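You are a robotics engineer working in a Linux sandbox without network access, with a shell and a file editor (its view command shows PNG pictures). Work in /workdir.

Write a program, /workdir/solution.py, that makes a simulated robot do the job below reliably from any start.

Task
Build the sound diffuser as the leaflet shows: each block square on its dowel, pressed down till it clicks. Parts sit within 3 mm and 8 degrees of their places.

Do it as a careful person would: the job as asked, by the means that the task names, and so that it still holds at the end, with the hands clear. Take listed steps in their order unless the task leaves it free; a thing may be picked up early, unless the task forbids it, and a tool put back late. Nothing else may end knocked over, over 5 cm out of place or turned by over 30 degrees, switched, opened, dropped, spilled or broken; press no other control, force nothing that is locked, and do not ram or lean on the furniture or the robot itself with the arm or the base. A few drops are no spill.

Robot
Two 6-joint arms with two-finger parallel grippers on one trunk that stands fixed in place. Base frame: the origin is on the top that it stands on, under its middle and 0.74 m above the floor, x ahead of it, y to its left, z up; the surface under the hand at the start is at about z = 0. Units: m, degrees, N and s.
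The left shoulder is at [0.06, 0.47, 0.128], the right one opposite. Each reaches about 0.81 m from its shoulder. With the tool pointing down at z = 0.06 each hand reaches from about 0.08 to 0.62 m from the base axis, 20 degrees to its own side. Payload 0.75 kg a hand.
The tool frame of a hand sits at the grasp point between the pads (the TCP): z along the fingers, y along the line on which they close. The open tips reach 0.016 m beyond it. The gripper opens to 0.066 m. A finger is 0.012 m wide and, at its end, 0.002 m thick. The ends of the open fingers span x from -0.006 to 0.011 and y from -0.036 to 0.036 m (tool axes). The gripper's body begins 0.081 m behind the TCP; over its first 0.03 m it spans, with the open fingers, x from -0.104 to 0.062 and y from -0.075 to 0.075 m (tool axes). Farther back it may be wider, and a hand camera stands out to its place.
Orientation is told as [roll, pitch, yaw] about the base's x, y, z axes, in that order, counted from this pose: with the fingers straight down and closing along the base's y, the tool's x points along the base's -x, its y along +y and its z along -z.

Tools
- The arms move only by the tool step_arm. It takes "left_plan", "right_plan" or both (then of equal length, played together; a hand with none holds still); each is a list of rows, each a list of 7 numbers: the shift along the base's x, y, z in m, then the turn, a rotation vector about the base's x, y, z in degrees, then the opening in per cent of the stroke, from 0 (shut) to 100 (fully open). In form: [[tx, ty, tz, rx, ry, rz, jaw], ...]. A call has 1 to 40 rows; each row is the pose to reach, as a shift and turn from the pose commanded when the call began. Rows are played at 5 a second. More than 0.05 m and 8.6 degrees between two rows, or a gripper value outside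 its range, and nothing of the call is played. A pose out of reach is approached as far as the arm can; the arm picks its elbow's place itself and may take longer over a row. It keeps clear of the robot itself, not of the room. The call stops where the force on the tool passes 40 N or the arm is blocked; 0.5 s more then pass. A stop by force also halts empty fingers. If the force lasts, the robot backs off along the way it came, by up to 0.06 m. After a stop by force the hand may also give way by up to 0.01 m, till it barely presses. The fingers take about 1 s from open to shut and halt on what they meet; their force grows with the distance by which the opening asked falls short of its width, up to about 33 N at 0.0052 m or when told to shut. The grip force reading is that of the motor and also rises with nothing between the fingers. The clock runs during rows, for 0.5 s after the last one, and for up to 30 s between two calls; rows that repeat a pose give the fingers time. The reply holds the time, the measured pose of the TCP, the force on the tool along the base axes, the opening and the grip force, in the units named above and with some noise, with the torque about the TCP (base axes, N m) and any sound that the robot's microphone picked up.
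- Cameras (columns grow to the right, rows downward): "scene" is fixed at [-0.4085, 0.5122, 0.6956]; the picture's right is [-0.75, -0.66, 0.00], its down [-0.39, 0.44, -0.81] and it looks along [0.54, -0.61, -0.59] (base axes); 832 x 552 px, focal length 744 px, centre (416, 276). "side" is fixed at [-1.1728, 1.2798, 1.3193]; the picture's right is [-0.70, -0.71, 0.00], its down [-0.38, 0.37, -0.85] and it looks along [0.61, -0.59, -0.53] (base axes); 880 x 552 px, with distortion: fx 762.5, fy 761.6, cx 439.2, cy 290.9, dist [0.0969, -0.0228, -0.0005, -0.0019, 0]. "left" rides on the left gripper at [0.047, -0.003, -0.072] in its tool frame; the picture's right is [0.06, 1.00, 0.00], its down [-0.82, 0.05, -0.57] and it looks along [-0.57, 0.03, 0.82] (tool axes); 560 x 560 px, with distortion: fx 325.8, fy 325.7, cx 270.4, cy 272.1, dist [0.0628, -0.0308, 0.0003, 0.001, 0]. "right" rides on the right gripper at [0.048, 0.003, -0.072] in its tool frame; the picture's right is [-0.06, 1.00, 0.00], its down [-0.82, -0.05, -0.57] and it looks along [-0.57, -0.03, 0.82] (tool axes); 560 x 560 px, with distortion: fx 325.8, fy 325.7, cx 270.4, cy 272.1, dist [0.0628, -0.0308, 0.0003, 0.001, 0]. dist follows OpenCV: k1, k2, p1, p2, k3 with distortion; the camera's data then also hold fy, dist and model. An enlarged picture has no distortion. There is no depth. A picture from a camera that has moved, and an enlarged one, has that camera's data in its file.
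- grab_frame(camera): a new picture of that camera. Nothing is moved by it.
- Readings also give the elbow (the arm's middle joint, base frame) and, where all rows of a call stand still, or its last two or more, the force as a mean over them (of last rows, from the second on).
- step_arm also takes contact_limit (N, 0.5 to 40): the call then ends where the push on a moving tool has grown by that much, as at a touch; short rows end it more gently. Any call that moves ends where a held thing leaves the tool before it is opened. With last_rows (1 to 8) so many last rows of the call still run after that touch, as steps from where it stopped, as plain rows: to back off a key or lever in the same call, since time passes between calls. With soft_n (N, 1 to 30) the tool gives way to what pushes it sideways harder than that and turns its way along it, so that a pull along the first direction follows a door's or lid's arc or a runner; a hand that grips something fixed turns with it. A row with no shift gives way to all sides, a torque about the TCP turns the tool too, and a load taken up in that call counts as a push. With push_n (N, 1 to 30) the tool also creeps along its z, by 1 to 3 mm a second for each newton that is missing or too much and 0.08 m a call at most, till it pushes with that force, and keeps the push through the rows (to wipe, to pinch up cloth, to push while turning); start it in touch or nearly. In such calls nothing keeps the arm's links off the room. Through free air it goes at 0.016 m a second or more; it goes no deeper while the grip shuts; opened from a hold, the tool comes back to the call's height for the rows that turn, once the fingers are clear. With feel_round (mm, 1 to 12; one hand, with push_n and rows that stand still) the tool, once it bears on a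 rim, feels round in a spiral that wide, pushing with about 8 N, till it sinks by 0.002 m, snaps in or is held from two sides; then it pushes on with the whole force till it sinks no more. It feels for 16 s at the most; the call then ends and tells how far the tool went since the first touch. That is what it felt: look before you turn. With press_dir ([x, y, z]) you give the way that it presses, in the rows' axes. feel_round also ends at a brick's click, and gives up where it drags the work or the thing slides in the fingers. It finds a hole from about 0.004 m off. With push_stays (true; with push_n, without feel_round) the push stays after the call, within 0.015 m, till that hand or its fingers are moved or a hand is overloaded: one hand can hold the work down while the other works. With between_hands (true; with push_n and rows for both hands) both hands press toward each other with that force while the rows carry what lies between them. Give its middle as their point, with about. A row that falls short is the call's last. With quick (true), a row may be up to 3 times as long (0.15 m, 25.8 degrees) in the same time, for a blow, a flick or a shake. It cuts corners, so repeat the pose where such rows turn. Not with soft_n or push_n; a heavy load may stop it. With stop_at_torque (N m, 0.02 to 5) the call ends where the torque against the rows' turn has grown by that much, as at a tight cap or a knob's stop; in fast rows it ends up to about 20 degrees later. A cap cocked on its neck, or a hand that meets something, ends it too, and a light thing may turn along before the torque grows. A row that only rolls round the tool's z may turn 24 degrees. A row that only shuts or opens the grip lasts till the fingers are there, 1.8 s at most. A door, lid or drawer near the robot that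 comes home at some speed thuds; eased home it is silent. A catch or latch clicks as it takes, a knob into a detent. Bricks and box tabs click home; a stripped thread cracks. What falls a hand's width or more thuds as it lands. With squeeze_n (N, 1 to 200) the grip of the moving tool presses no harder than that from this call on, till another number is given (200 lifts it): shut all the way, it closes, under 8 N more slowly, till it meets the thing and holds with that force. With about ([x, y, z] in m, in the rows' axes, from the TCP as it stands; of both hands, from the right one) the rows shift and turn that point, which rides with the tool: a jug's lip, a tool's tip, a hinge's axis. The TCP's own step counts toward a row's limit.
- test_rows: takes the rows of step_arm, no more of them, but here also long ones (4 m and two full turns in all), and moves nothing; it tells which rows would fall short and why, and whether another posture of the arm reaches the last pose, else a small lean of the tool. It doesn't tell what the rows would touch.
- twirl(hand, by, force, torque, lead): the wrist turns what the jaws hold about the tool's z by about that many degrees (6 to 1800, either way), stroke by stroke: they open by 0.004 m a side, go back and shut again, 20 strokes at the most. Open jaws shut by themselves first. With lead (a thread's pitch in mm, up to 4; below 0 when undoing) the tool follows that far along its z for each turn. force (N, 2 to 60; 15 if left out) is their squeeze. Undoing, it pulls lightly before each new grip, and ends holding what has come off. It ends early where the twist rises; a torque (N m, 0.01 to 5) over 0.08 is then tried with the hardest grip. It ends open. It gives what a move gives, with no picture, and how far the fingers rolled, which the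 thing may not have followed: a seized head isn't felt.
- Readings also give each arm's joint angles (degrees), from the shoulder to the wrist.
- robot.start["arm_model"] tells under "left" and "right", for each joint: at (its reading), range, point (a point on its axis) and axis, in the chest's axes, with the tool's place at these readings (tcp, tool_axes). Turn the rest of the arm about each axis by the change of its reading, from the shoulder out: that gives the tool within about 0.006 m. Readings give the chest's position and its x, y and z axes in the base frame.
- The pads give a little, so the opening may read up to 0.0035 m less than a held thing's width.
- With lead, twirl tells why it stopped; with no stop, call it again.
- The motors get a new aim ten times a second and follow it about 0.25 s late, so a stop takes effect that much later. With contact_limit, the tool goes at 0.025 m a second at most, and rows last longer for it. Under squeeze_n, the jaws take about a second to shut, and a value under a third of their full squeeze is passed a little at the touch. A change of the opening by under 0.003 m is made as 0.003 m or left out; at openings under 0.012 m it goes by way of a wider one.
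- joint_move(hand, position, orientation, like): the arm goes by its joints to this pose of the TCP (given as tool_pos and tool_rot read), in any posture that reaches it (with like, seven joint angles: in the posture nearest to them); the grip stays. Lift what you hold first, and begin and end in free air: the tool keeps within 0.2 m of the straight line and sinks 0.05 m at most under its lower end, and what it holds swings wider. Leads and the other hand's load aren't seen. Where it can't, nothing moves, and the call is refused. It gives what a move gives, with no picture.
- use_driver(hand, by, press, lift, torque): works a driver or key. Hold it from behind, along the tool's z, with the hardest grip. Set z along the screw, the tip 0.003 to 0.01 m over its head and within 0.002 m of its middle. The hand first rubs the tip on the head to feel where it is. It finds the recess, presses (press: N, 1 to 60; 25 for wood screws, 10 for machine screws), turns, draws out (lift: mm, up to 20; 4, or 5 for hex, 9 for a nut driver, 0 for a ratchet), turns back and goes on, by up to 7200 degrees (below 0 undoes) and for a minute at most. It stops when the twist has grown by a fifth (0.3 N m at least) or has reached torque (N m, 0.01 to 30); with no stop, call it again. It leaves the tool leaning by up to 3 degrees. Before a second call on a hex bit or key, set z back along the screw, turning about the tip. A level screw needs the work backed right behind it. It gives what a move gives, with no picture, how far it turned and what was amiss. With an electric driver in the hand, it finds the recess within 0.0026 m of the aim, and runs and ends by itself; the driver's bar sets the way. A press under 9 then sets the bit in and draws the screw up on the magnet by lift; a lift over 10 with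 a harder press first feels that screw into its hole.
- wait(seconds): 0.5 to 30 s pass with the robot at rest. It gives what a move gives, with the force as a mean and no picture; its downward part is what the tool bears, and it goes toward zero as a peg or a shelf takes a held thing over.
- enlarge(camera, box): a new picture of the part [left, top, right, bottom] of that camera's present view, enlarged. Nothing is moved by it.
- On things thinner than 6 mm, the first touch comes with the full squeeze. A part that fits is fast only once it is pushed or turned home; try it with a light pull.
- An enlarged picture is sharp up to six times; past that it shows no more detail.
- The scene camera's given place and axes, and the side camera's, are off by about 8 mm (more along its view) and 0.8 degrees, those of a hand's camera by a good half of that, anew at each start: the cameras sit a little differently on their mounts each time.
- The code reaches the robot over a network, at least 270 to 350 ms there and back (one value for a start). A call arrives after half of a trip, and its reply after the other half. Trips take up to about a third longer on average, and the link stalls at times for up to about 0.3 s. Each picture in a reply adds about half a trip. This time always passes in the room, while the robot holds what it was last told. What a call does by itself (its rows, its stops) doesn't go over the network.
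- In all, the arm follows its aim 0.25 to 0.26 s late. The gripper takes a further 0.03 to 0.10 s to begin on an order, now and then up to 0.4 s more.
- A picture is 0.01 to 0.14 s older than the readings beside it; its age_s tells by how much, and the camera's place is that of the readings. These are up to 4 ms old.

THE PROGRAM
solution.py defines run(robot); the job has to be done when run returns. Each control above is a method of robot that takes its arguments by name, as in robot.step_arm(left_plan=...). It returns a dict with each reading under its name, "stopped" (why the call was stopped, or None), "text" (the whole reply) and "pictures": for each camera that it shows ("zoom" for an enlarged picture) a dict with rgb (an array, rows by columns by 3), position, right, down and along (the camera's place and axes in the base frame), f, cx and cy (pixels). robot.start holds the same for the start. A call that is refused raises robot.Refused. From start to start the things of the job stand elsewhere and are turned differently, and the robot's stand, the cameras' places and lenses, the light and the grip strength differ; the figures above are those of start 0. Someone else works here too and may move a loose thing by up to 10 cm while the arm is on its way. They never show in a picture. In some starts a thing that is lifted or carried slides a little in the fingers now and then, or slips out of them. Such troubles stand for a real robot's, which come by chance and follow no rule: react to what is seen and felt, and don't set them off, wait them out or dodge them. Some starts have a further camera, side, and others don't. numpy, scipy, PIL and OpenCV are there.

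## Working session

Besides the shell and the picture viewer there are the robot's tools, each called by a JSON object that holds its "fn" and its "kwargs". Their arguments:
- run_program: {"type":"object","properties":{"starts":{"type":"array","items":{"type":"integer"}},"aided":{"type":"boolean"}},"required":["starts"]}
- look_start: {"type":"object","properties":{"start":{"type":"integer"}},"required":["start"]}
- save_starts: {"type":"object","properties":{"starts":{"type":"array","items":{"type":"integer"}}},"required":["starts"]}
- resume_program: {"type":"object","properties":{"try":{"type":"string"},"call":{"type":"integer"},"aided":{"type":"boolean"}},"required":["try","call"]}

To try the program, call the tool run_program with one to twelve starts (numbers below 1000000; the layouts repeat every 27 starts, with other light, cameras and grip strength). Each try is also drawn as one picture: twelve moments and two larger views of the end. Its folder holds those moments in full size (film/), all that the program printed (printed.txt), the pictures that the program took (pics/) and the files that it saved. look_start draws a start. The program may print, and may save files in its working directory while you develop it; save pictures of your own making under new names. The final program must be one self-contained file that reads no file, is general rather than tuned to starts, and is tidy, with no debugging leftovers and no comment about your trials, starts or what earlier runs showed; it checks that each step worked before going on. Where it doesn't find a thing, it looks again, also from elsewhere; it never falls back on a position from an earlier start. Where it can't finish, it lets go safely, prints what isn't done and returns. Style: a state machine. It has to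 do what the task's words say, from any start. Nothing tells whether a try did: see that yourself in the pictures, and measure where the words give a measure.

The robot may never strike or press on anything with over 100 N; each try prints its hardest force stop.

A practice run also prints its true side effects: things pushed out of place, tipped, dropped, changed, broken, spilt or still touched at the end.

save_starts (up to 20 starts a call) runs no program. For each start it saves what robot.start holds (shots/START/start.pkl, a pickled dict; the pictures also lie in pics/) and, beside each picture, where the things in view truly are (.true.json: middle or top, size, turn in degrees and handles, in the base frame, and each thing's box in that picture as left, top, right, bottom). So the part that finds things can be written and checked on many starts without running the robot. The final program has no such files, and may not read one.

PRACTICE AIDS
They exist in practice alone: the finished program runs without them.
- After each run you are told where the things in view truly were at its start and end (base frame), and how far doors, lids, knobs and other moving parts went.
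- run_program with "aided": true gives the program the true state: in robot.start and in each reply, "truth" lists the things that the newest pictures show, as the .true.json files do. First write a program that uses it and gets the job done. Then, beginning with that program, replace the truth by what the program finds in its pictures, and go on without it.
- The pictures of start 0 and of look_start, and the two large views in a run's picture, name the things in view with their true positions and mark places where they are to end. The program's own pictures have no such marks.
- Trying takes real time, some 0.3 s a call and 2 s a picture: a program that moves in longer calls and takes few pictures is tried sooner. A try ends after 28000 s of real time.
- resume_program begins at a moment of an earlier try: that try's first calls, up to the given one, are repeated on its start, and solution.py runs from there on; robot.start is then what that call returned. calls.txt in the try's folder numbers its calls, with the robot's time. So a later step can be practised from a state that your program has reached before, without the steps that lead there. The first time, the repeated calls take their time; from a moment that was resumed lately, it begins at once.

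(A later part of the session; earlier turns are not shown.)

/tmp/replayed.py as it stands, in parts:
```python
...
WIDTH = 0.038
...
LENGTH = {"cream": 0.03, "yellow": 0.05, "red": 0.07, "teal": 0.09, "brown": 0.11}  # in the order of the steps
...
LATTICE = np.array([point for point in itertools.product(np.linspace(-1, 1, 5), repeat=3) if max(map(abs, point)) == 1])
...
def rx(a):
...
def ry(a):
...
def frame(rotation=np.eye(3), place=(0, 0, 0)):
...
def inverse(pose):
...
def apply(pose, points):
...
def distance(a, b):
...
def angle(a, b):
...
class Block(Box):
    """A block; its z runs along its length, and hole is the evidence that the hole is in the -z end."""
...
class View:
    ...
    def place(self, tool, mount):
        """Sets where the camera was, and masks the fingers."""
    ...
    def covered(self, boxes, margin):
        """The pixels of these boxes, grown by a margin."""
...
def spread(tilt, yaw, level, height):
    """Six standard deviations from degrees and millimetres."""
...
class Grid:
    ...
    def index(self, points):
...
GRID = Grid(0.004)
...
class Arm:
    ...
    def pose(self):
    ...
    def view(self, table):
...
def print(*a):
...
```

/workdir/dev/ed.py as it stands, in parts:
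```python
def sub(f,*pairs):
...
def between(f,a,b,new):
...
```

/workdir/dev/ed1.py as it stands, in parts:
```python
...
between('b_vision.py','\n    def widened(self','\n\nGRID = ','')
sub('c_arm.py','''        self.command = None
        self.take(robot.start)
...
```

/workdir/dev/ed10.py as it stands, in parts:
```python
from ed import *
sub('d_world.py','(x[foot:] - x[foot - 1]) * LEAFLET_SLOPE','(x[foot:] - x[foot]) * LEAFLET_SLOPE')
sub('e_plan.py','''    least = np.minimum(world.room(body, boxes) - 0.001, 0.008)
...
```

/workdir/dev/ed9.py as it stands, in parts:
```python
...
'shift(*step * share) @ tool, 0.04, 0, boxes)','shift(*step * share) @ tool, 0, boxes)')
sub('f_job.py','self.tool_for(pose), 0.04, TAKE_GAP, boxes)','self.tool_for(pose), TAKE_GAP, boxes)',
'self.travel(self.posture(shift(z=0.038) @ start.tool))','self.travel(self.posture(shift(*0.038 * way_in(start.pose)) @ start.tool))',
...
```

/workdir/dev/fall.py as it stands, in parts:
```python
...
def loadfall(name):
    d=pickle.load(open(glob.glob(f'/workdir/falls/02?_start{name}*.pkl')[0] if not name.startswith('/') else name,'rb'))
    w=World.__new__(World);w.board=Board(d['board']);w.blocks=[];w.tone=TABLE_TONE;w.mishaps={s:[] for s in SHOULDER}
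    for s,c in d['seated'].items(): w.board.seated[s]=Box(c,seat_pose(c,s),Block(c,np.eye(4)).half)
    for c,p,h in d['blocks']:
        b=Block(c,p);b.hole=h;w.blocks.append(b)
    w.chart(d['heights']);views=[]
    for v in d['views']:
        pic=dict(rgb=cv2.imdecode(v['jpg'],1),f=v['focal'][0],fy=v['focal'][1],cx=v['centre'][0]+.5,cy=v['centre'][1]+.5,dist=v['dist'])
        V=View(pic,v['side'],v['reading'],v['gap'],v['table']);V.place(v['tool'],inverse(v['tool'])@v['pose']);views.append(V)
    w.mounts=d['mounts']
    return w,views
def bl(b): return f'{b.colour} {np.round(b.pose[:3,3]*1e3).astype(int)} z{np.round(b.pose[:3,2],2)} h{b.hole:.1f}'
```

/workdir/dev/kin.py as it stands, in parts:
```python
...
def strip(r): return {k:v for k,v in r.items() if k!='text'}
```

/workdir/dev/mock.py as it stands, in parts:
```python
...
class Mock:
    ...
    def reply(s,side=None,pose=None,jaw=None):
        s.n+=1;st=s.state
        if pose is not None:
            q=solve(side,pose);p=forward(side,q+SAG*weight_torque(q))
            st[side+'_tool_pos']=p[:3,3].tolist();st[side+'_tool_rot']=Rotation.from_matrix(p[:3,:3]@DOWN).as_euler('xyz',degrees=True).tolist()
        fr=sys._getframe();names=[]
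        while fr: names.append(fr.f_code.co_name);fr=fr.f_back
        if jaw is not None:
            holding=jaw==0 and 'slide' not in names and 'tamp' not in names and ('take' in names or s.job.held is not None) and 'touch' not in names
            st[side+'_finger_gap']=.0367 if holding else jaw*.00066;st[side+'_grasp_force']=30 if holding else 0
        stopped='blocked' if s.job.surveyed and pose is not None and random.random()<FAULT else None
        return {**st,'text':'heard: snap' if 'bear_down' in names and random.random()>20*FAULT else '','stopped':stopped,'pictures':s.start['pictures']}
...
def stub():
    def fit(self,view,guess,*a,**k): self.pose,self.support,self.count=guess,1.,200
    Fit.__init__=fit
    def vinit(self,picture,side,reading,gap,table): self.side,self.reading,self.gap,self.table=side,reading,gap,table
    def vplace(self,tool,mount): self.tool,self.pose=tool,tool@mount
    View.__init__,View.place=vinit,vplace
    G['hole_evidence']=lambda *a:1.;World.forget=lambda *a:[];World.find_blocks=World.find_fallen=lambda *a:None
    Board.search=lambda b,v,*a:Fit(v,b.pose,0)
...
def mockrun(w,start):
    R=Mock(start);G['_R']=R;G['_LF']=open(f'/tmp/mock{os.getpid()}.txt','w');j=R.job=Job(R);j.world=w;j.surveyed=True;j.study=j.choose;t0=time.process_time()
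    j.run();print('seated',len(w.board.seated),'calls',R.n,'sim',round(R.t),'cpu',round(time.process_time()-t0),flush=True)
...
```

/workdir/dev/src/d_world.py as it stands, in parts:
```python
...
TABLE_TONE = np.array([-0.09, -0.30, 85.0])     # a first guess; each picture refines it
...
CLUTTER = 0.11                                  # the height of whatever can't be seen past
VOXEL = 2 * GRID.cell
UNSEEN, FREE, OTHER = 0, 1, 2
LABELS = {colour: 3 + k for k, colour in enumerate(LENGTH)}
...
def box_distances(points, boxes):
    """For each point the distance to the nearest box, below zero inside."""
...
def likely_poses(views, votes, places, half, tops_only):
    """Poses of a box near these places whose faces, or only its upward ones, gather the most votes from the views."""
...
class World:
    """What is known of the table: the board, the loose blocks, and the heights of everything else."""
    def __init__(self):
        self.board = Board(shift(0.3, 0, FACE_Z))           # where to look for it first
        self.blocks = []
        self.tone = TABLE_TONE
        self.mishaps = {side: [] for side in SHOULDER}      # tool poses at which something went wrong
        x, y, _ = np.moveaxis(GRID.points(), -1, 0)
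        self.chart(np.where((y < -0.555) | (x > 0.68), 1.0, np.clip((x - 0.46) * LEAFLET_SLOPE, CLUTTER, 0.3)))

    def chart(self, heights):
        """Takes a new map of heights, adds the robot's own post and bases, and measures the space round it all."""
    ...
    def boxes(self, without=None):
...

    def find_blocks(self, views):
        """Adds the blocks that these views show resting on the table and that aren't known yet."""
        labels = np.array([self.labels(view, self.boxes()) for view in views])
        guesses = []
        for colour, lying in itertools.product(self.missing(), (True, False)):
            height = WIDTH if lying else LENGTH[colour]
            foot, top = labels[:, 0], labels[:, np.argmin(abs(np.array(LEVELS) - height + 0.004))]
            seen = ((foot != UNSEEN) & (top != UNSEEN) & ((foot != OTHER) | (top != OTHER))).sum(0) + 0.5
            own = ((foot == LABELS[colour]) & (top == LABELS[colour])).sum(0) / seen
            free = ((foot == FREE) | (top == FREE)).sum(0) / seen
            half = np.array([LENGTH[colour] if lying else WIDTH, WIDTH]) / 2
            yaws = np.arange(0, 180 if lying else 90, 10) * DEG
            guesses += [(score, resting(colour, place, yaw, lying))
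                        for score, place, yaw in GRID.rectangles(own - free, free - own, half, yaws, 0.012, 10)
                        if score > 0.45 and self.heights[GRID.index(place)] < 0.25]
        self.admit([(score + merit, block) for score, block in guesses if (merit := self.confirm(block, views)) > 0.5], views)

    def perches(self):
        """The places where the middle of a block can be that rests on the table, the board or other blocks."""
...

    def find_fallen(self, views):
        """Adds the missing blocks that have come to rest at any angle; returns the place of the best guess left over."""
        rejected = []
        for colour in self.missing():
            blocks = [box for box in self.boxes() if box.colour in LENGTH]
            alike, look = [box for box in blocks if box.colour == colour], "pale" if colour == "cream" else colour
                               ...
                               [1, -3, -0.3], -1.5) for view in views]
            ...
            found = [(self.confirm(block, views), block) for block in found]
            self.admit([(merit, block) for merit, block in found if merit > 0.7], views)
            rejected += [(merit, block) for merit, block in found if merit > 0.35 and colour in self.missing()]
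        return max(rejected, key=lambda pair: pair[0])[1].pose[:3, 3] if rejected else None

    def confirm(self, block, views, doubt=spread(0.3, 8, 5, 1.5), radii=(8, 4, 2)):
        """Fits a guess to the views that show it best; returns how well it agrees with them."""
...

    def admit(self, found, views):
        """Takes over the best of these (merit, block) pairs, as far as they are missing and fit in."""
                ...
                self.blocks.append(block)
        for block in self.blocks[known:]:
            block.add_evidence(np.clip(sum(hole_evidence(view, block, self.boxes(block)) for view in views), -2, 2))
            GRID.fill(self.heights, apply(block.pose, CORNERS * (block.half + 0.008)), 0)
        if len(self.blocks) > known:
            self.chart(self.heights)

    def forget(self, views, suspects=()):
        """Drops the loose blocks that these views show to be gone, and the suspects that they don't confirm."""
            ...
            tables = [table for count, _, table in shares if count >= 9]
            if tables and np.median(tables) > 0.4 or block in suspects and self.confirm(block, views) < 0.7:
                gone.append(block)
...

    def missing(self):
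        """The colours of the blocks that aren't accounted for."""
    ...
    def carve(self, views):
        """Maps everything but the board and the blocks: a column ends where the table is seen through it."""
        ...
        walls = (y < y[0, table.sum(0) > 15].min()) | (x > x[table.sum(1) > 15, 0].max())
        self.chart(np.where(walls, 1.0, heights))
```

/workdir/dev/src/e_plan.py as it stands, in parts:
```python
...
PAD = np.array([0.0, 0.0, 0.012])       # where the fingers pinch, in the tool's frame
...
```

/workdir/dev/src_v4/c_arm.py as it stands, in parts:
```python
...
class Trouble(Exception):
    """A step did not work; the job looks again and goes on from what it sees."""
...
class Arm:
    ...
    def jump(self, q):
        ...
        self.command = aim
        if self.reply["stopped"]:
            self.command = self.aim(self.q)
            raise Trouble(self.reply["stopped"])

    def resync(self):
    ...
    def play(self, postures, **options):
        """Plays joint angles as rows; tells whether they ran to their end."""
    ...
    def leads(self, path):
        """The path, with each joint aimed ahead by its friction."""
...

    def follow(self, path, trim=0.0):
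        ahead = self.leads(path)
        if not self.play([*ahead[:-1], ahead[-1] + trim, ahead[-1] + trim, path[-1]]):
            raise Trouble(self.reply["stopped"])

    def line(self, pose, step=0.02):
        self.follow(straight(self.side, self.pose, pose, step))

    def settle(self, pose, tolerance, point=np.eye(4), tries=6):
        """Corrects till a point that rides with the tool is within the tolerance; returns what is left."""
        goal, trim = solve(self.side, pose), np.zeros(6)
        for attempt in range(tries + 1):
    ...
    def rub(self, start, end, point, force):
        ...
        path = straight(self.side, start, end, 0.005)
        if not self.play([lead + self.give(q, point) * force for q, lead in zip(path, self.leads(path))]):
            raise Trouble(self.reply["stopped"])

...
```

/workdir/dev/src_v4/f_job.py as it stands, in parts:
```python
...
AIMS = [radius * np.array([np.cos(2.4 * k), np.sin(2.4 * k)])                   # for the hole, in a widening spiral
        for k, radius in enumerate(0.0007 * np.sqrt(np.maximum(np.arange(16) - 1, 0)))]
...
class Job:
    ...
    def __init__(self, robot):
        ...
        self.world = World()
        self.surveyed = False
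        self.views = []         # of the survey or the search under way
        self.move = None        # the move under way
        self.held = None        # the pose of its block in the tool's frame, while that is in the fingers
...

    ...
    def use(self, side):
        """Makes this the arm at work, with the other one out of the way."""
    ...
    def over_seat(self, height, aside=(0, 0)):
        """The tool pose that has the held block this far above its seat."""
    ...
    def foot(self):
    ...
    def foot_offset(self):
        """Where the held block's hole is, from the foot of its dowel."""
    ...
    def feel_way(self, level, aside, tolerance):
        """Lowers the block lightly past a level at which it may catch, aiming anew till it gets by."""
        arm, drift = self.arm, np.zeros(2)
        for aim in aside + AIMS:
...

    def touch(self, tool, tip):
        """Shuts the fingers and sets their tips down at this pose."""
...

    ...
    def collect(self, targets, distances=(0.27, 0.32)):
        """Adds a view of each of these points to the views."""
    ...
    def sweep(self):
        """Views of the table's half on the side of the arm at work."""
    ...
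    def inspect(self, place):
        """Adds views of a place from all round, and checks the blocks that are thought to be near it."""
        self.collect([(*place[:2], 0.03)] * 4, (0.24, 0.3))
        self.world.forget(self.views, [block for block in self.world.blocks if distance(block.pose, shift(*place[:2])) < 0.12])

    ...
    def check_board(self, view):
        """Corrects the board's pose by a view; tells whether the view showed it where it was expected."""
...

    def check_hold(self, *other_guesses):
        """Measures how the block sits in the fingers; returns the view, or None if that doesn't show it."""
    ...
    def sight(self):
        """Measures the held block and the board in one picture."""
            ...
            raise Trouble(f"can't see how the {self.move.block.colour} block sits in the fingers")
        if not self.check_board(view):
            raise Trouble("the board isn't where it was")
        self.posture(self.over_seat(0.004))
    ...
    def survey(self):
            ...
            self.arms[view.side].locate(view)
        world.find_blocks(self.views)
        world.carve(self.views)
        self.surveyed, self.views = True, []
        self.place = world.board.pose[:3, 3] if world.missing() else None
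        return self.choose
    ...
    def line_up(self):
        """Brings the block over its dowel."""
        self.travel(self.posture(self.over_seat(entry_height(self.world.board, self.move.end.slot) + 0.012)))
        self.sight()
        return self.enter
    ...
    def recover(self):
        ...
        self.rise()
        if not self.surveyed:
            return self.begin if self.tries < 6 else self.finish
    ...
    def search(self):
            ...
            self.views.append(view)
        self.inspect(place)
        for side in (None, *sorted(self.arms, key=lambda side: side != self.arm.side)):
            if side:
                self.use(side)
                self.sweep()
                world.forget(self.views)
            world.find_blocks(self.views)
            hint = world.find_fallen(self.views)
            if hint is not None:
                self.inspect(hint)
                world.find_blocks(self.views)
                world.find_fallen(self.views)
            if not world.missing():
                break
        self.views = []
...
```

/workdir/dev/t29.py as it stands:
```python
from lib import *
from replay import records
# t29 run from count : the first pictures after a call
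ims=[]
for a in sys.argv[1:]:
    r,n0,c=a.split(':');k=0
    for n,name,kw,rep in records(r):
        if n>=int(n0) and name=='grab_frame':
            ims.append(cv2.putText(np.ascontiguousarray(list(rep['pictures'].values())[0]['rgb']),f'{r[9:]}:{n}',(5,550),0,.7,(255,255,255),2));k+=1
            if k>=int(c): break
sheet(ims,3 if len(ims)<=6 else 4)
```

```bash
cd /workdir/dev; cat > ed11.py <<'EOF'
from ed import *
sub('d_world.py',' and self.heights[GRID.index(place)] < 0.25]',']',
'(merit := self.confirm(block, views)) > 0.5], views)','(merit := self.confirm(block, views)) > SURE], views)',
'in found if merit > 0.7], views)','in found if merit > SURE], views)',
'if merit > 0.35 and colour','if merit > SURE / 2 and colour',
'self.confirm(block, views) < 0.7:','self.confirm(block, views) < SURE:',
'VOXEL = 2 * GRID.cell\n','SURE = 0.68                                     # the share of its edges by which a block counts as found\nVOXEL = 2 * GRID.cell\n')
sub('c_arm.py','''            if self.reply["stopped"]:
                self.command = self.aim(self.q)
                return False
''','''            if self.reply["stopped"] or "out of reach" in self.reply["text"]:
                self.command = self.aim(self.q)
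                return False
''',
'''    def follow(self, path, trim=0.0):
        ahead = self.leads(path)
        if not self.play([*ahead[:-1], ahead[-1] + trim, ahead[-1] + trim, path[-1]]):
            raise Trouble(self.reply["stopped"])
''','''    def follow(self, path, trim=0.0):
        """Goes along a path; where the robot won't, to keep clear of itself, the arm goes back the way it came."""
        start, ahead = self.q, self.leads(path)
        if self.play([*ahead[:-1], ahead[-1] + trim, ahead[-1] + trim, path[-1]]):
            return
        if self.reply["stopped"]:
            raise Trouble(self.reply["stopped"])
        reached = np.argmin([np.linalg.norm(q - self.q) for q in path])
        self.play([*path[:reached][::-1], start, start])
        raise Trouble(f"the {self.side} arm would meet the robot's body")
''',
'''zip(path, self.leads(path))]):
            raise Trouble(self.reply["stopped"])''','''zip(path, self.leads(path))]):
            raise Trouble(self.reply["stopped"] or f"the {self.side} arm falls short")''')
between('f_job.py','        arm, drift = self.arm, np.zeros(2)','    def touch(','''        arm, board, drift = self.arm, self.world.board, np.zeros(2)
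        first = board.pose
        for aim in aside + AIMS:
            arm.line(self.over_seat(level + 0.003, aim - drift), 0.008)
            self.sight()
            if distance(board.pose, first) > 0.006:
                raise Trouble("the board is being pushed away")
            arm.settle(self.over_seat(level + 0.002, aim - drift), tolerance, self.foot(), 3)
            arm.line(self.over_seat(level - 0.009, aim - drift), 0.003)
            offset = self.foot_offset()
            if offset[2] < level - 0.0045:
                return
            if offset[2] > level + 0.005:
                break
            drift = np.clip(drift + 0.4 * (offset[:2] - aim), -0.002, 0.002)
        raise Trouble(f"the {self.move.block.colour} block doesn't go down")

''')
sub('f_job.py','''    def check_hold(self, *other_guesses):''','''    def check_depth(self):
        if apply(inverse(self.held), PAD)[2] > self.move.block.half[2] - 0.003:
            raise Trouble(f"the {self.move.block.colour} block has slid to the fingertips")

    def check_hold(self, *other_guesses):''',
'''        if not self.check_board(view):
''','''        self.check_depth()
        if not self.check_board(view):
''',
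'''        """Brings the block over its dowel."""
''','''        """Brings the block over its dowel."""
        self.check_depth()
''')
EOF
python3 ed11.py; grep -h " board fits" ../runs/02[35]_start*/trace.txt | python3 -c "
import sys,numpy as np
v=np.array([[float(x) for x in l.split('[')[2].strip(' ]\n').split()] for l in sys.stdin]);d=np.linalg.norm(v[:,3:],axis=1);print(len(d),np.percentile(d,[50,90,99,99.9]),(d>4).sum(),(d>6).sum())"
./tr.sh 025_start31 1620 2689 | grep -v "settle\| hold \| board \|search \|foot\|push\|snap" | cut -c1-200 | tail -75
```

```text
2525 [0.50990195 1.56076825 2.9988623  4.58719346] 5 2
[2002 4089] MOVE teal [256 -89  45] z[0. 0. 1.] yaw180 h2.0 right lean18 r0 d16 0.12 0.19 (3, 4) [207.7  35.4  73.9] cpu478
[2005 4096]  seen fits2 sup1.00 n52 [-0.2  0.1  0.2  1.   1.4  0.4] 4.1
[2022 4126] SKIP PRESS
[2033 4150] TAMPED True
[2033 4150] MOVE teal [ 430 -248   19] z[-0.9  -0.43  0.  ] yaw-155 h2.0 right lean-78 r0 d34 0.11 5.47 None [ 428. -244.   19.] cpu497
[2036 4172]  seen fits2 sup1.00 n63 [ 0.   0.2  0.2 -0.4 -0.2 -0.3] 3.1
[2047 4193] MOVE teal [ 428 -244   19] z[-0.5   0.87  0.  ] yaw120 h2.0 right lean48 r0 d34 0.09 2.82 None [ 376. -116.   45.] cpu500
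[2051 4204]  seen fits2 sup1.00 n61 [-0.4 -0.2  0.1 -0.3  0.5 -1.2] 2.0
[2055 4213]    < step_arm [] stopped in row 5 (right hand): the held thing left the tool; the commanded pose is now the measured one
[2055 4213] !! take: stopped in row 5 (right hand): the held thing left the tool; the commanded pose is now the measured one
[2068 4240] SEARCHED missing [] new ['teal [ 428 -249   17] z[-0.52  0.85  0.  ] yaw121 h0.4'] gone []
[2068 4240] MOVE teal [ 428 -249   17] z[-0.52  0.85  0.  ] yaw121 h0.4 right lean48 r0 d34 0.1 2.85 None [ 332. -104.   45.] cpu506
[2070 4248]  seen fits2 sup1.00 n69 [-0.1 -0.2 -0.3  3.1 -0.8  1.3] 3.2
[2070 4248] MOVE teal [ 432 -250   19] z[-0.51  0.86 -0.  ] yaw121 h3.2 right lean48 r0 d34 0.09 2.85 None [ 332. -104.   45.] cpu509
[2073 4259]  seen fits2 sup1.00 n62 [-0.4 -0.1  0.2 -1.9  0.2 -0.9] 3.2
[2084 4282] MOVE teal [ 332 -105   45] z[0. 0. 1.] yaw120 h2.0 left lean33 r0 d27 0.11 0.2 (1, 0) [318.4 176.5  73. ] cpu510
[2088 4294]  seen fits2 sup1.00 n61 [ 0.   0.  -0.1 -1.6 -1.2  0.3] 4.3
[2120 4348] MOVE teal [ 360 -453   17] z[ 0.62 -0.78  0.  ] yaw-52 h2.0 right lean90 r0 d45 0.18 5.72 None [ 360. -448.   19.] cpu525
[2124 4368]  seen fits2 sup1.00 n67 [ 0.4  0.3  0.  -0.2  1.1  0.6] 2.0
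[2135 4387] MOVE teal [ 360 -448   19] z[1. 0. 0.] yaw0 h2.0 right lean48 r0 d34 0.0 3.01 None [288. -96.  45.] cpu528
[2138 4393]  seen fits2 sup1.00 n60 [ 0.2  0.3  0.  -1.1 -0.1 -1.5] 2.0
[2149 4419] MOVE teal [288 -94  45] z[0. 0. 1.] yaw120 h2.0 left lean18 r0 d16 0.09 0.2 (2, 2) [263.2 104.8  73.7] cpu529
[2153 4431] !! approach: the teal block isn't where it was
[2166 4455] SEARCHED missing [] new [] gone []
[2166 4455] MOVE teal [277 -72  44] z[-0.  0.  1.] yaw118 h2.0 left lean18 r0 d16 0.08 0.2 (2, 2) [262.3 106.1  72.3] cpu532
[2169 4460]  seen fits2 sup1.00 n52 [ 0.3 -0.   0.  -1.5  0.4  0.7] 5.0
[2196 4509] MOVE brown [ 136 -160   19] z[-0.48 -0.88  0.  ] yaw-119 h2.0 right lean-66 r0 d42 0.38 2.5 None [ 140. -152.   55.] cpu543
[2201 4532]  seen fits2 sup1.00 n54 [ 0.3  0.4  0.3 -2.   0.1 -0.3] 2.0
[2212 4559] MOVE brown [ 140 -152   55] z[0. 0. 1.] yaw0 h2.0 right lean18 r0 d29 0.03 0.02 (0, 4) [325.6  12.9  83.6] cpu544
[2215 4564]  seen fits2 sup0.85 n44 [-0.   0.5 -0.1  1.7  0.8 -0.6] 5.8
[2292 4689] MOVE brown [ 539 -269   18] z[0.55 0.83 0.  ] yaw56 h0.0 right lean-78 r0 d42 0.21 5.42 None [ 400. -104.   19.] cpu567
[2294 4708]  seen fits2 sup0.98 n79 [ 0.1  0.2 -0.7  0.6  1.   0.7] 3.3
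[2294 4708] MOVE brown [ 540 -268   18] z[0.56 0.83 0.  ] yaw56 h3.3 right lean-78 r0 d42 0.21 5.42 None [ 400. -104.   19.] cpu581
[2297 4731]  seen fits2 sup1.00 n74 [ 0.2  0.1 -0.2 -2.3 -1.9 -0.4] 4.5
[2310 4758] MOVE brown [ 401 -105   19] z[-0.5  -0.87  0.  ] yaw-120 h2.0 right lean-66 r0 d42 0.1 2.56 None [ 312. -100.   55.] cpu585
[2313 4765]  seen fits2 sup1.00 n69 [-0.1 -0.1 -0.2  0.3 -0.2 -0.1] 3.8
[2325 4790] MOVE brown [ 313 -100   55] z[0. 0. 1.] yaw-60 h2.0 left lean18 r0 d29 0.01 0.07 (3, 0) [239.4 192.5  83.5] cpu586
[2329 4801]  seen fits2 sup1.00 n58 [ 0.2 -0.  -0.1 -1.7 -0.3  0. ] 5.1
[2356 4849] MOVE brown [  -2 -138   18] z[-0.97  0.26 -0.  ] yaw165 h0.0 right lean90 r0 d98 0.3 5.5 None [  84. -180.   19.] cpu606
[2360 4877]  seen fits2 sup0.82 n47 [ 0.3  0.4 -2.3  0.9  5.   1. ] 3.0
[2360 4877] MOVE brown [  -2 -133   19] z[-0.95  0.3   0.01] yaw163 h3.0 right lean90 r0 d98 0.3 5.5 None [  84. -180.   19.] cpu622
[2363 4898]  seen fits2 sup0.97 n59 [-0.1 -0.3  0.   1.5  0.4  0.9] 3.8
[2374 4920] MOVE brown [  84 -180   19] z[0.5  0.87 0.  ] yaw60 h2.0 right lean48 r0 d42 0.02 2.73 None [ 128. -120.   55.] cpu625
[2377 4928]  seen fits2 sup1.00 n62 [ 0.3 -0.1  0.2 -0.5 -1.2  0.9] 2.0
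[2388 4952] MOVE brown [ 128 -120   55] z[0. 0. 1.] yaw180 h2.0 right lean18 r0 d16 0.09 0.15 (2, 3) [254.8  67.4  82.8] cpu626
[2391 4958]  seen fits2 sup1.00 n61 [-0.2  0.1 -0.1  1.   1.9  0.8] 5.2
[2397 4970] DROP 18 brown (2, 3) [ 41.7 -26.4 158.9]
[2399 4973] !! line_up: dev drop
[2420 5013] SEARCHED missing [] new ['brown [229 634  20] z[ 1. -0. -0.] yaw-0 h0.0'] gone []
[2420 5013] MOVE brown [437  79  19] z[0.14 0.99 0.  ] yaw82 h2.0 right SLIDE 0.53 0 None [ 408.7 -114.4   18.6] cpu633
[2423 5020]  seen fits2 sup1.00 n44 [ 0.1  0.1  0.  -1.4 -1.2  0.8] 2.0
[2444 5070] SEARCHED missing [] new [] gone []
[2444 5070] MOVE brown [ 409 -108   18] z[0.13 0.99 0.  ] yaw82 h2.0 right lean78 r0 d42 0.13 2.89 None [268. -92.  55.] cpu638
[2447 5080]  seen fits2 sup1.00 n59 [ 0.3 -0.   0.1 -1.2  0.8 -0.7] 2.0
[2458 5103] MOVE brown [267 -92  55] z[0. 0. 1.] yaw120 h2.0 left lean18 r0 d16 0.09 0.14 (2, 3) [255.   66.5  83.4] cpu639
[2462 5117]  seen fits2 sup1.00 n56 [ 0.5  0.1  0.2 -1.8  1.2  0.6] 5.0
[2566 5302] !! enter: the brown block doesn't go down
[2569 5307] MOVE brown [229 634  20] z[ 1. -0. -0.] yaw-0 h0.0 left SLIDE 0.79 0 None [184.1 634.1  20. ] cpu649
[2572 5318] !! peek: the brown block isn't where it was
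[2596 5377] SEARCHED missing [] new ['brown [256  64 192] z[-0.02 -0.13 -0.99] yaw81 h0.0'] gone ['brown [234 637  23] z[ 1.  0. -0.] yaw0 h1.0']
[2596 5377] MOVE brown [256  64 192] z[-0.02 -0.13 -0.99] yaw81 h0.0 left lean90 r0 d55 0.3 0.15 None [200. -76.  19.] cpu662
[2600 5398]  seen fits2 sup0.93 n80 [ 6.9 -2.1 -2.  -1.   3.   0.1] 0.0
[2600 5398] !! take: no free way for the left arm
[2614 5429] SEARCHED missing [] new [] gone []
[2614 5429] MOVE brown [255  67 192] z[ 0.02 -0.01 -1.  ] yaw79 h0.0 left lean-90 r0 d55 0.37 0.15 None [200. -76.  19.] cpu670
[2618 5447]  seen fits2 sup0.98 n62 [ 0.3  0.5 -0.2 -0.2 -1.5  0.6] 0.0
[2618 5447] !! take: no free way for the left arm
[2631 5474] SEARCHED missing [] new [] gone []
[2631 5474] MOVE brown [255  65 193] z[ 0.01 -0.01 -1.  ] yaw79 h0.0 left lean-90 r0 d55 0.5 0.15 None [200. -76.  19.] cpu677
[2634 5483]  seen fits2 sup0.82 n51 [ 34.  176.6   0.   -1.2   0.4  -2.7] 3.0
[2634 5483] MOVE brown [254  66 190] z[-0.01 -0.    1.  ] yaw79 h3.0 left lean18 r0 d29 0.05 0.01 None [108. 100.  55.] cpu683
[2637 5492]  seen fits2 sup0.88 n56 [-0.1  0.1 -0.2 -0.1  0.3  1.2] 6.1
[2650 5516] MOVE brown [108  99  55] z[0. 0. 1.] yaw-90 h2.0 left lean18 r0 d16 0.09 0.16 (1, 1) [309.6 137.5  82.5] cpu683
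[2653 5520]  seen fits2 sup1.00 n48 [ 0.2 -0.2 -0.2  0.3  0.7 -0.7] 5.1
[2689 5585] !! All blocks are pressed home.
```

```bash
cd /workdir/dev; python3 t29.py 025_start31:2570:1 025_start31:2574:5; (python3 t42.py 025_start31 2419 > /tmp/a.txt 2>&1 &)
```

```text
(no output)
```

View /workdir/m.png

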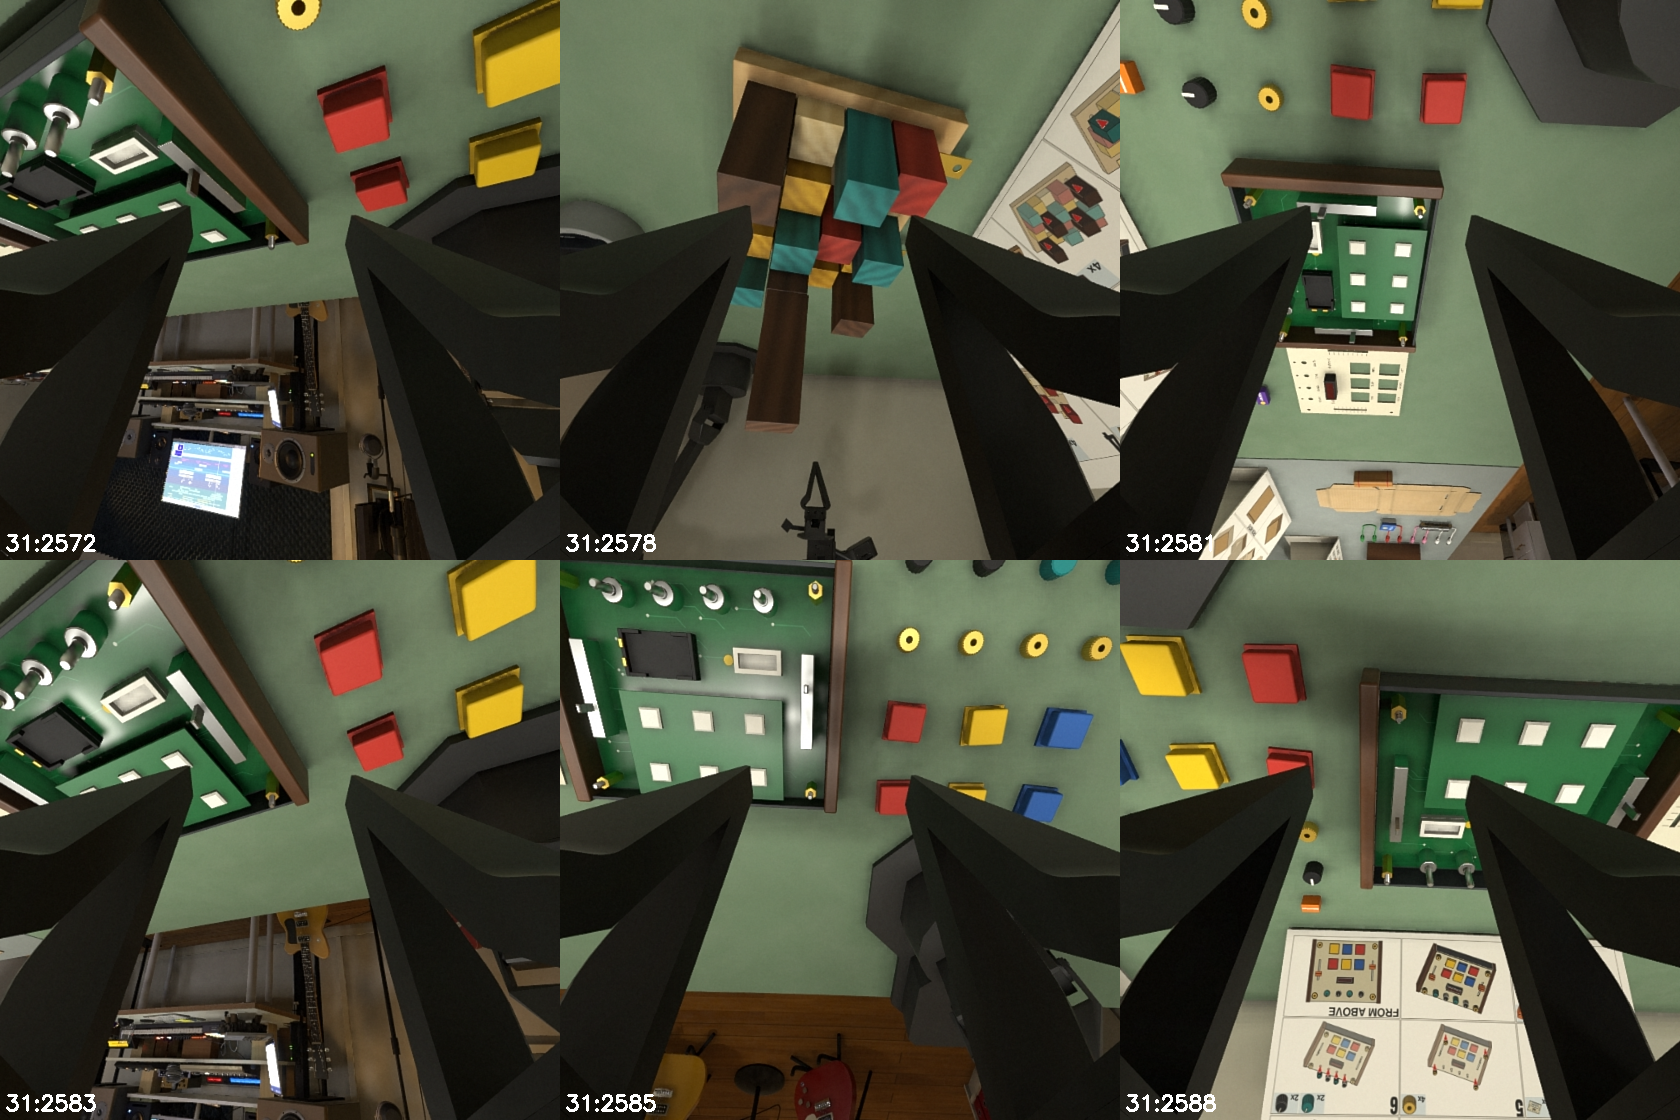

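```bash
cd /workdir/dev; sleep 500; ls ../falls | grep 025_start31; cat /tmp/a.txt | tail -2
```

```text
025_start31_0067_30.pkl
025_start31_0092_5.pkl
```

```bash
cd /workdir/dev; cat > ed12.py <<'EOF'
from ed import *
sub('d_world.py','''        self.tone = TABLE_TONE
''','''        self.mapped = False
        self.tone = TABLE_TONE
''',
'''        self.chart(np.where(walls, 1.0, heights))
''','''        self.chart(np.where(walls, 1.0, heights))
        self.mapped = True
''',
'''    def find_blocks(self, views):
        """Adds the blocks that these views show resting on the table and that aren't known yet."""
''','''    def resting_guesses(self, views):
        """(score, block) pairs for missing blocks that rest on the table."""
''',
'''        self.admit([(score + merit, block) for score, block in guesses if (merit := self.confirm(block, views)) > SURE], views)
''','''        return guesses
''')
between('d_world.py','    def find_fallen(','    def confirm(','''    def fallen_guesses(self, views):
        """The same for blocks that have come to rest on anything, at any angle."""
        guesses, blocks = [], [box for box in self.boxes() if box.colour in LENGTH]
        for colour in self.missing():
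            alike, look = [box for box in blocks if box.colour == colour], "pale" if colour == "cream" else colour
            votes = [np.select([view.masks[look] & ~view.covered(alike, 0.002), view.masks["table"], view.covered(blocks, 0.002)],
                               [1, -3, -0.3], -1.5) for view in views]
            poses = likely_poses(views, votes, self.perches(), Block(colour, np.eye(4)).half, look == "pale")
            turns = [np.eye(3), rx(np.pi / 2), ry(np.pi / 2)] if LENGTH[colour] < 1.5 * WIDTH else [np.eye(3)]
            guesses += [Block(colour, pose @ frame(turn)) for pose in poses for turn in turns]
        return [(self.confirm(block, views, spread(8, 8, 6, 6), (16, 8, 4, 2)) / 4, block) for block in guesses]

    def find_missing(self, views):
        """Adds the blocks that these views show; returns the poses that deserve a closer look, the likeliest first."""
        doubtful = self.admit(self.resting_guesses(views), views) + self.admit(self.fallen_guesses(views), views)
        return [block.pose for merit, block in sorted(doubtful, key=lambda pair: -pair[0])
                if merit > SURE / 2 and block.colour in self.missing()]

''')
between('d_world.py','    def admit(','        for block in self.blocks[known:]:','''    def admit(self, guesses, views):
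        """Takes over the guesses that fit in and that the views bear out; returns the doubtful ones with their merits."""
        known, doubtful = len(self.blocks), []
        rated = [(score, self.confirm(block, views), block) for score, block in guesses]
        for _, merit, block in sorted(rated, key=lambda guess: -guess[0] - guess[1]):
            core = apply(block.pose, LATTICE * (block.half - 0.007))
            if block.colour in self.missing() and core[:, 2].min() > 0 and box_distances(core, self.boxes()).min() > 0:
                taken_by_other_things = self.mapped and self.heights[GRID.index(block.pose[:3, 3])] > 0
                if merit > SURE + 0.17 * taken_by_other_things:
                    self.blocks.append(block)
                else:
                    doubtful.append((merit, block))
''')
sub('d_world.py','''        if len(self.blocks) > known:
            self.chart(self.heights)
''','''        if len(self.blocks) > known:
            self.chart(self.heights)
        return doubtful
''')
between('f_job.py','        self.inspect(place)\n','        self.views = []\n        return self.choose','''        self.inspect(place)
        sides, tried = sorted(self.arms, key=lambda side: side == self.arm.side), []
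        while world.missing():
            hints = [hint for hint in world.find_missing(self.views) if all(distance(hint, old) > 0.04 for old in tried)]
            if hints and len(tried) < 2 * (3 - len(sides)):
                tried.append(hints[0])
                self.inspect(hints[0][:3, 3])
            elif sides and world.missing():
                self.use(sides.pop())
                self.sweep()
                world.forget(self.views)
            else:
                break
''')
sub('f_job.py','''        self.collect([(*place[:2], 0.03)] * 4, (0.24, 0.3))
''','''        if abs(place[1]) > 0.2:
            self.use("left" if place[1] > 0 else "right")
        self.collect([(*place[:2], 0.03)] * 4, (0.24, 0.3))
''','''        world.find_blocks(self.views)
        world.carve(self.views)
        self.surveyed, self.views = True, []
''','''        world.admit(world.resting_guesses(self.views), self.views)
        world.carve(self.views)
        self.views = []
''','''        self.surveyed = False
''','','if not self.surveyed:','if not world.mapped:')
sub('/workdir/dev/mock.py','s.job.surveyed','s.job.world.mapped','j.surveyed=True','w.mapped=True','World.find_blocks=World.find_fallen=lambda *a:None','World.find_missing=lambda *a:[]')
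sub('/workdir/dev/fall.py','w.blocks=[];','w.blocks=[];w.mapped=bool(d["blocks"] or d["seated"]);')
EOF
python3 ed12.py; ls ../falls | grep 025_start31; cat > t48.py <<'EOF'
from fall import *
cf=World.confirm;M={}
def confirm(w,b,v,*a):
    m=cf(w,b,v,*a);M[id(b)]=m;return m
World.confirm=confirm
for f in sys.argv[1:]:
    w,views=loadfall(f);n=len(w.blocks);miss=w.missing();t=time.process_time()
    h=w.find_missing(views) if n else w.admit(w.resting_guesses(views),views);new=w.blocks[n:]
    print(f,len(views),miss,*([f'{bl(b)} m{M[id(b)]:.2f}' for b in new] if n else [len(new)]),'hints',[np.round(p[:3,3]*1e3).astype(int) for p in h[:3]] if n else '',f'{time.process_time()-t:.0f}s',flush=True)
EOF
python3 t48.py 31_0092 31_24 35_007 38_006 45_006 32_007 27_0174 30_0130 34_0198 41_0113 36_0858 42_0826 40_0883 37_0152
```

```text
025_start31_0067_30.pkl
025_start31_0092_5.pkl
31_0092 5 ['cream'] cream [242  80  47] z[ 0.07 -0.38  0.92] h2.0 m0.98 hints [] 5sTraceback (most recent call last):
  File "/workdir/dev/t48.py", line 7, in <module>
    w,views=loadfall(f);n=len(w.blocks);miss=w.missing();t=time.process_time()
            ~~~~~~~~^^^
  File "/workdir/dev/fall.py", line 3, in loadfall
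    d=pickle.load(open(glob.glob(f'/workdir/falls/02?_start{name}*.pkl')[0] if not name.startswith('/') else name,'rb'))
                       ~~~~~~~~~~~~~~~~~~~~~~~~~~~~~~~~~~~~~~~~~~~~~~~~~^^^
IndexError: list index out of range
```

```bash
cd /workdir; ls dev; wc -l dev/src/*
```

```text
a1.py
a2.py
a3.py
a4.py
a5.py
a6.py
a7.py
a8.py
arm0.py
build.sh
bv.py
col.py
e1.py
e2.py
e3.py
e4.py
e5.py
e6.py
e7.py
ed.py
ed1.py
ed10.py
ed11.py
ed12.py
ed2.py
ed3.py
ed4.py
ed5.py
ed6.py
ed7.py
ed8.py
ed9.py
endv.py
fall.py
fv.py
hm.py
kin.py
lib.py
mock.py
nw.py
p1.py
p2.py
p3.py
p4.py
pnp0.pkl
pnp4.pkl
replay.py
show.py
src
src_v1
src_v2
src_v3
src_v4
st.py
stop.py
sv.py
t1.py
t10.py
t11.py
t12.py
t13.py
t14.py
t15.py
t16.py
t17.py
t18.py
t19.py
t2.py
t20.py
t21.py
t22.py
t23.py
t24.py
t25.py
t26.py
t27.py
t28.py
t29.py
t3.py
t30.py
t31.py
t32.py
t33.py
t34.py
t35.py
t36.py
t37.py
t38.py
t39.py
t4.py
t40.py
t41.py
t42.py
t43.py
t44.py
t45.py
t46.py
t47.py
t48.py
t5.py
t6.py
t7.py
t8.py
t9.py
tr.sh
trace.py
vis0.py
w.py
  186 dev/src/a_base.py
  358 dev/src/b_vision.py
  205 dev/src/c_arm.py
  295 dev/src/d_world.py
  271 dev/src/e_plan.py
  547 dev/src/f_job.py
 1862 total
```

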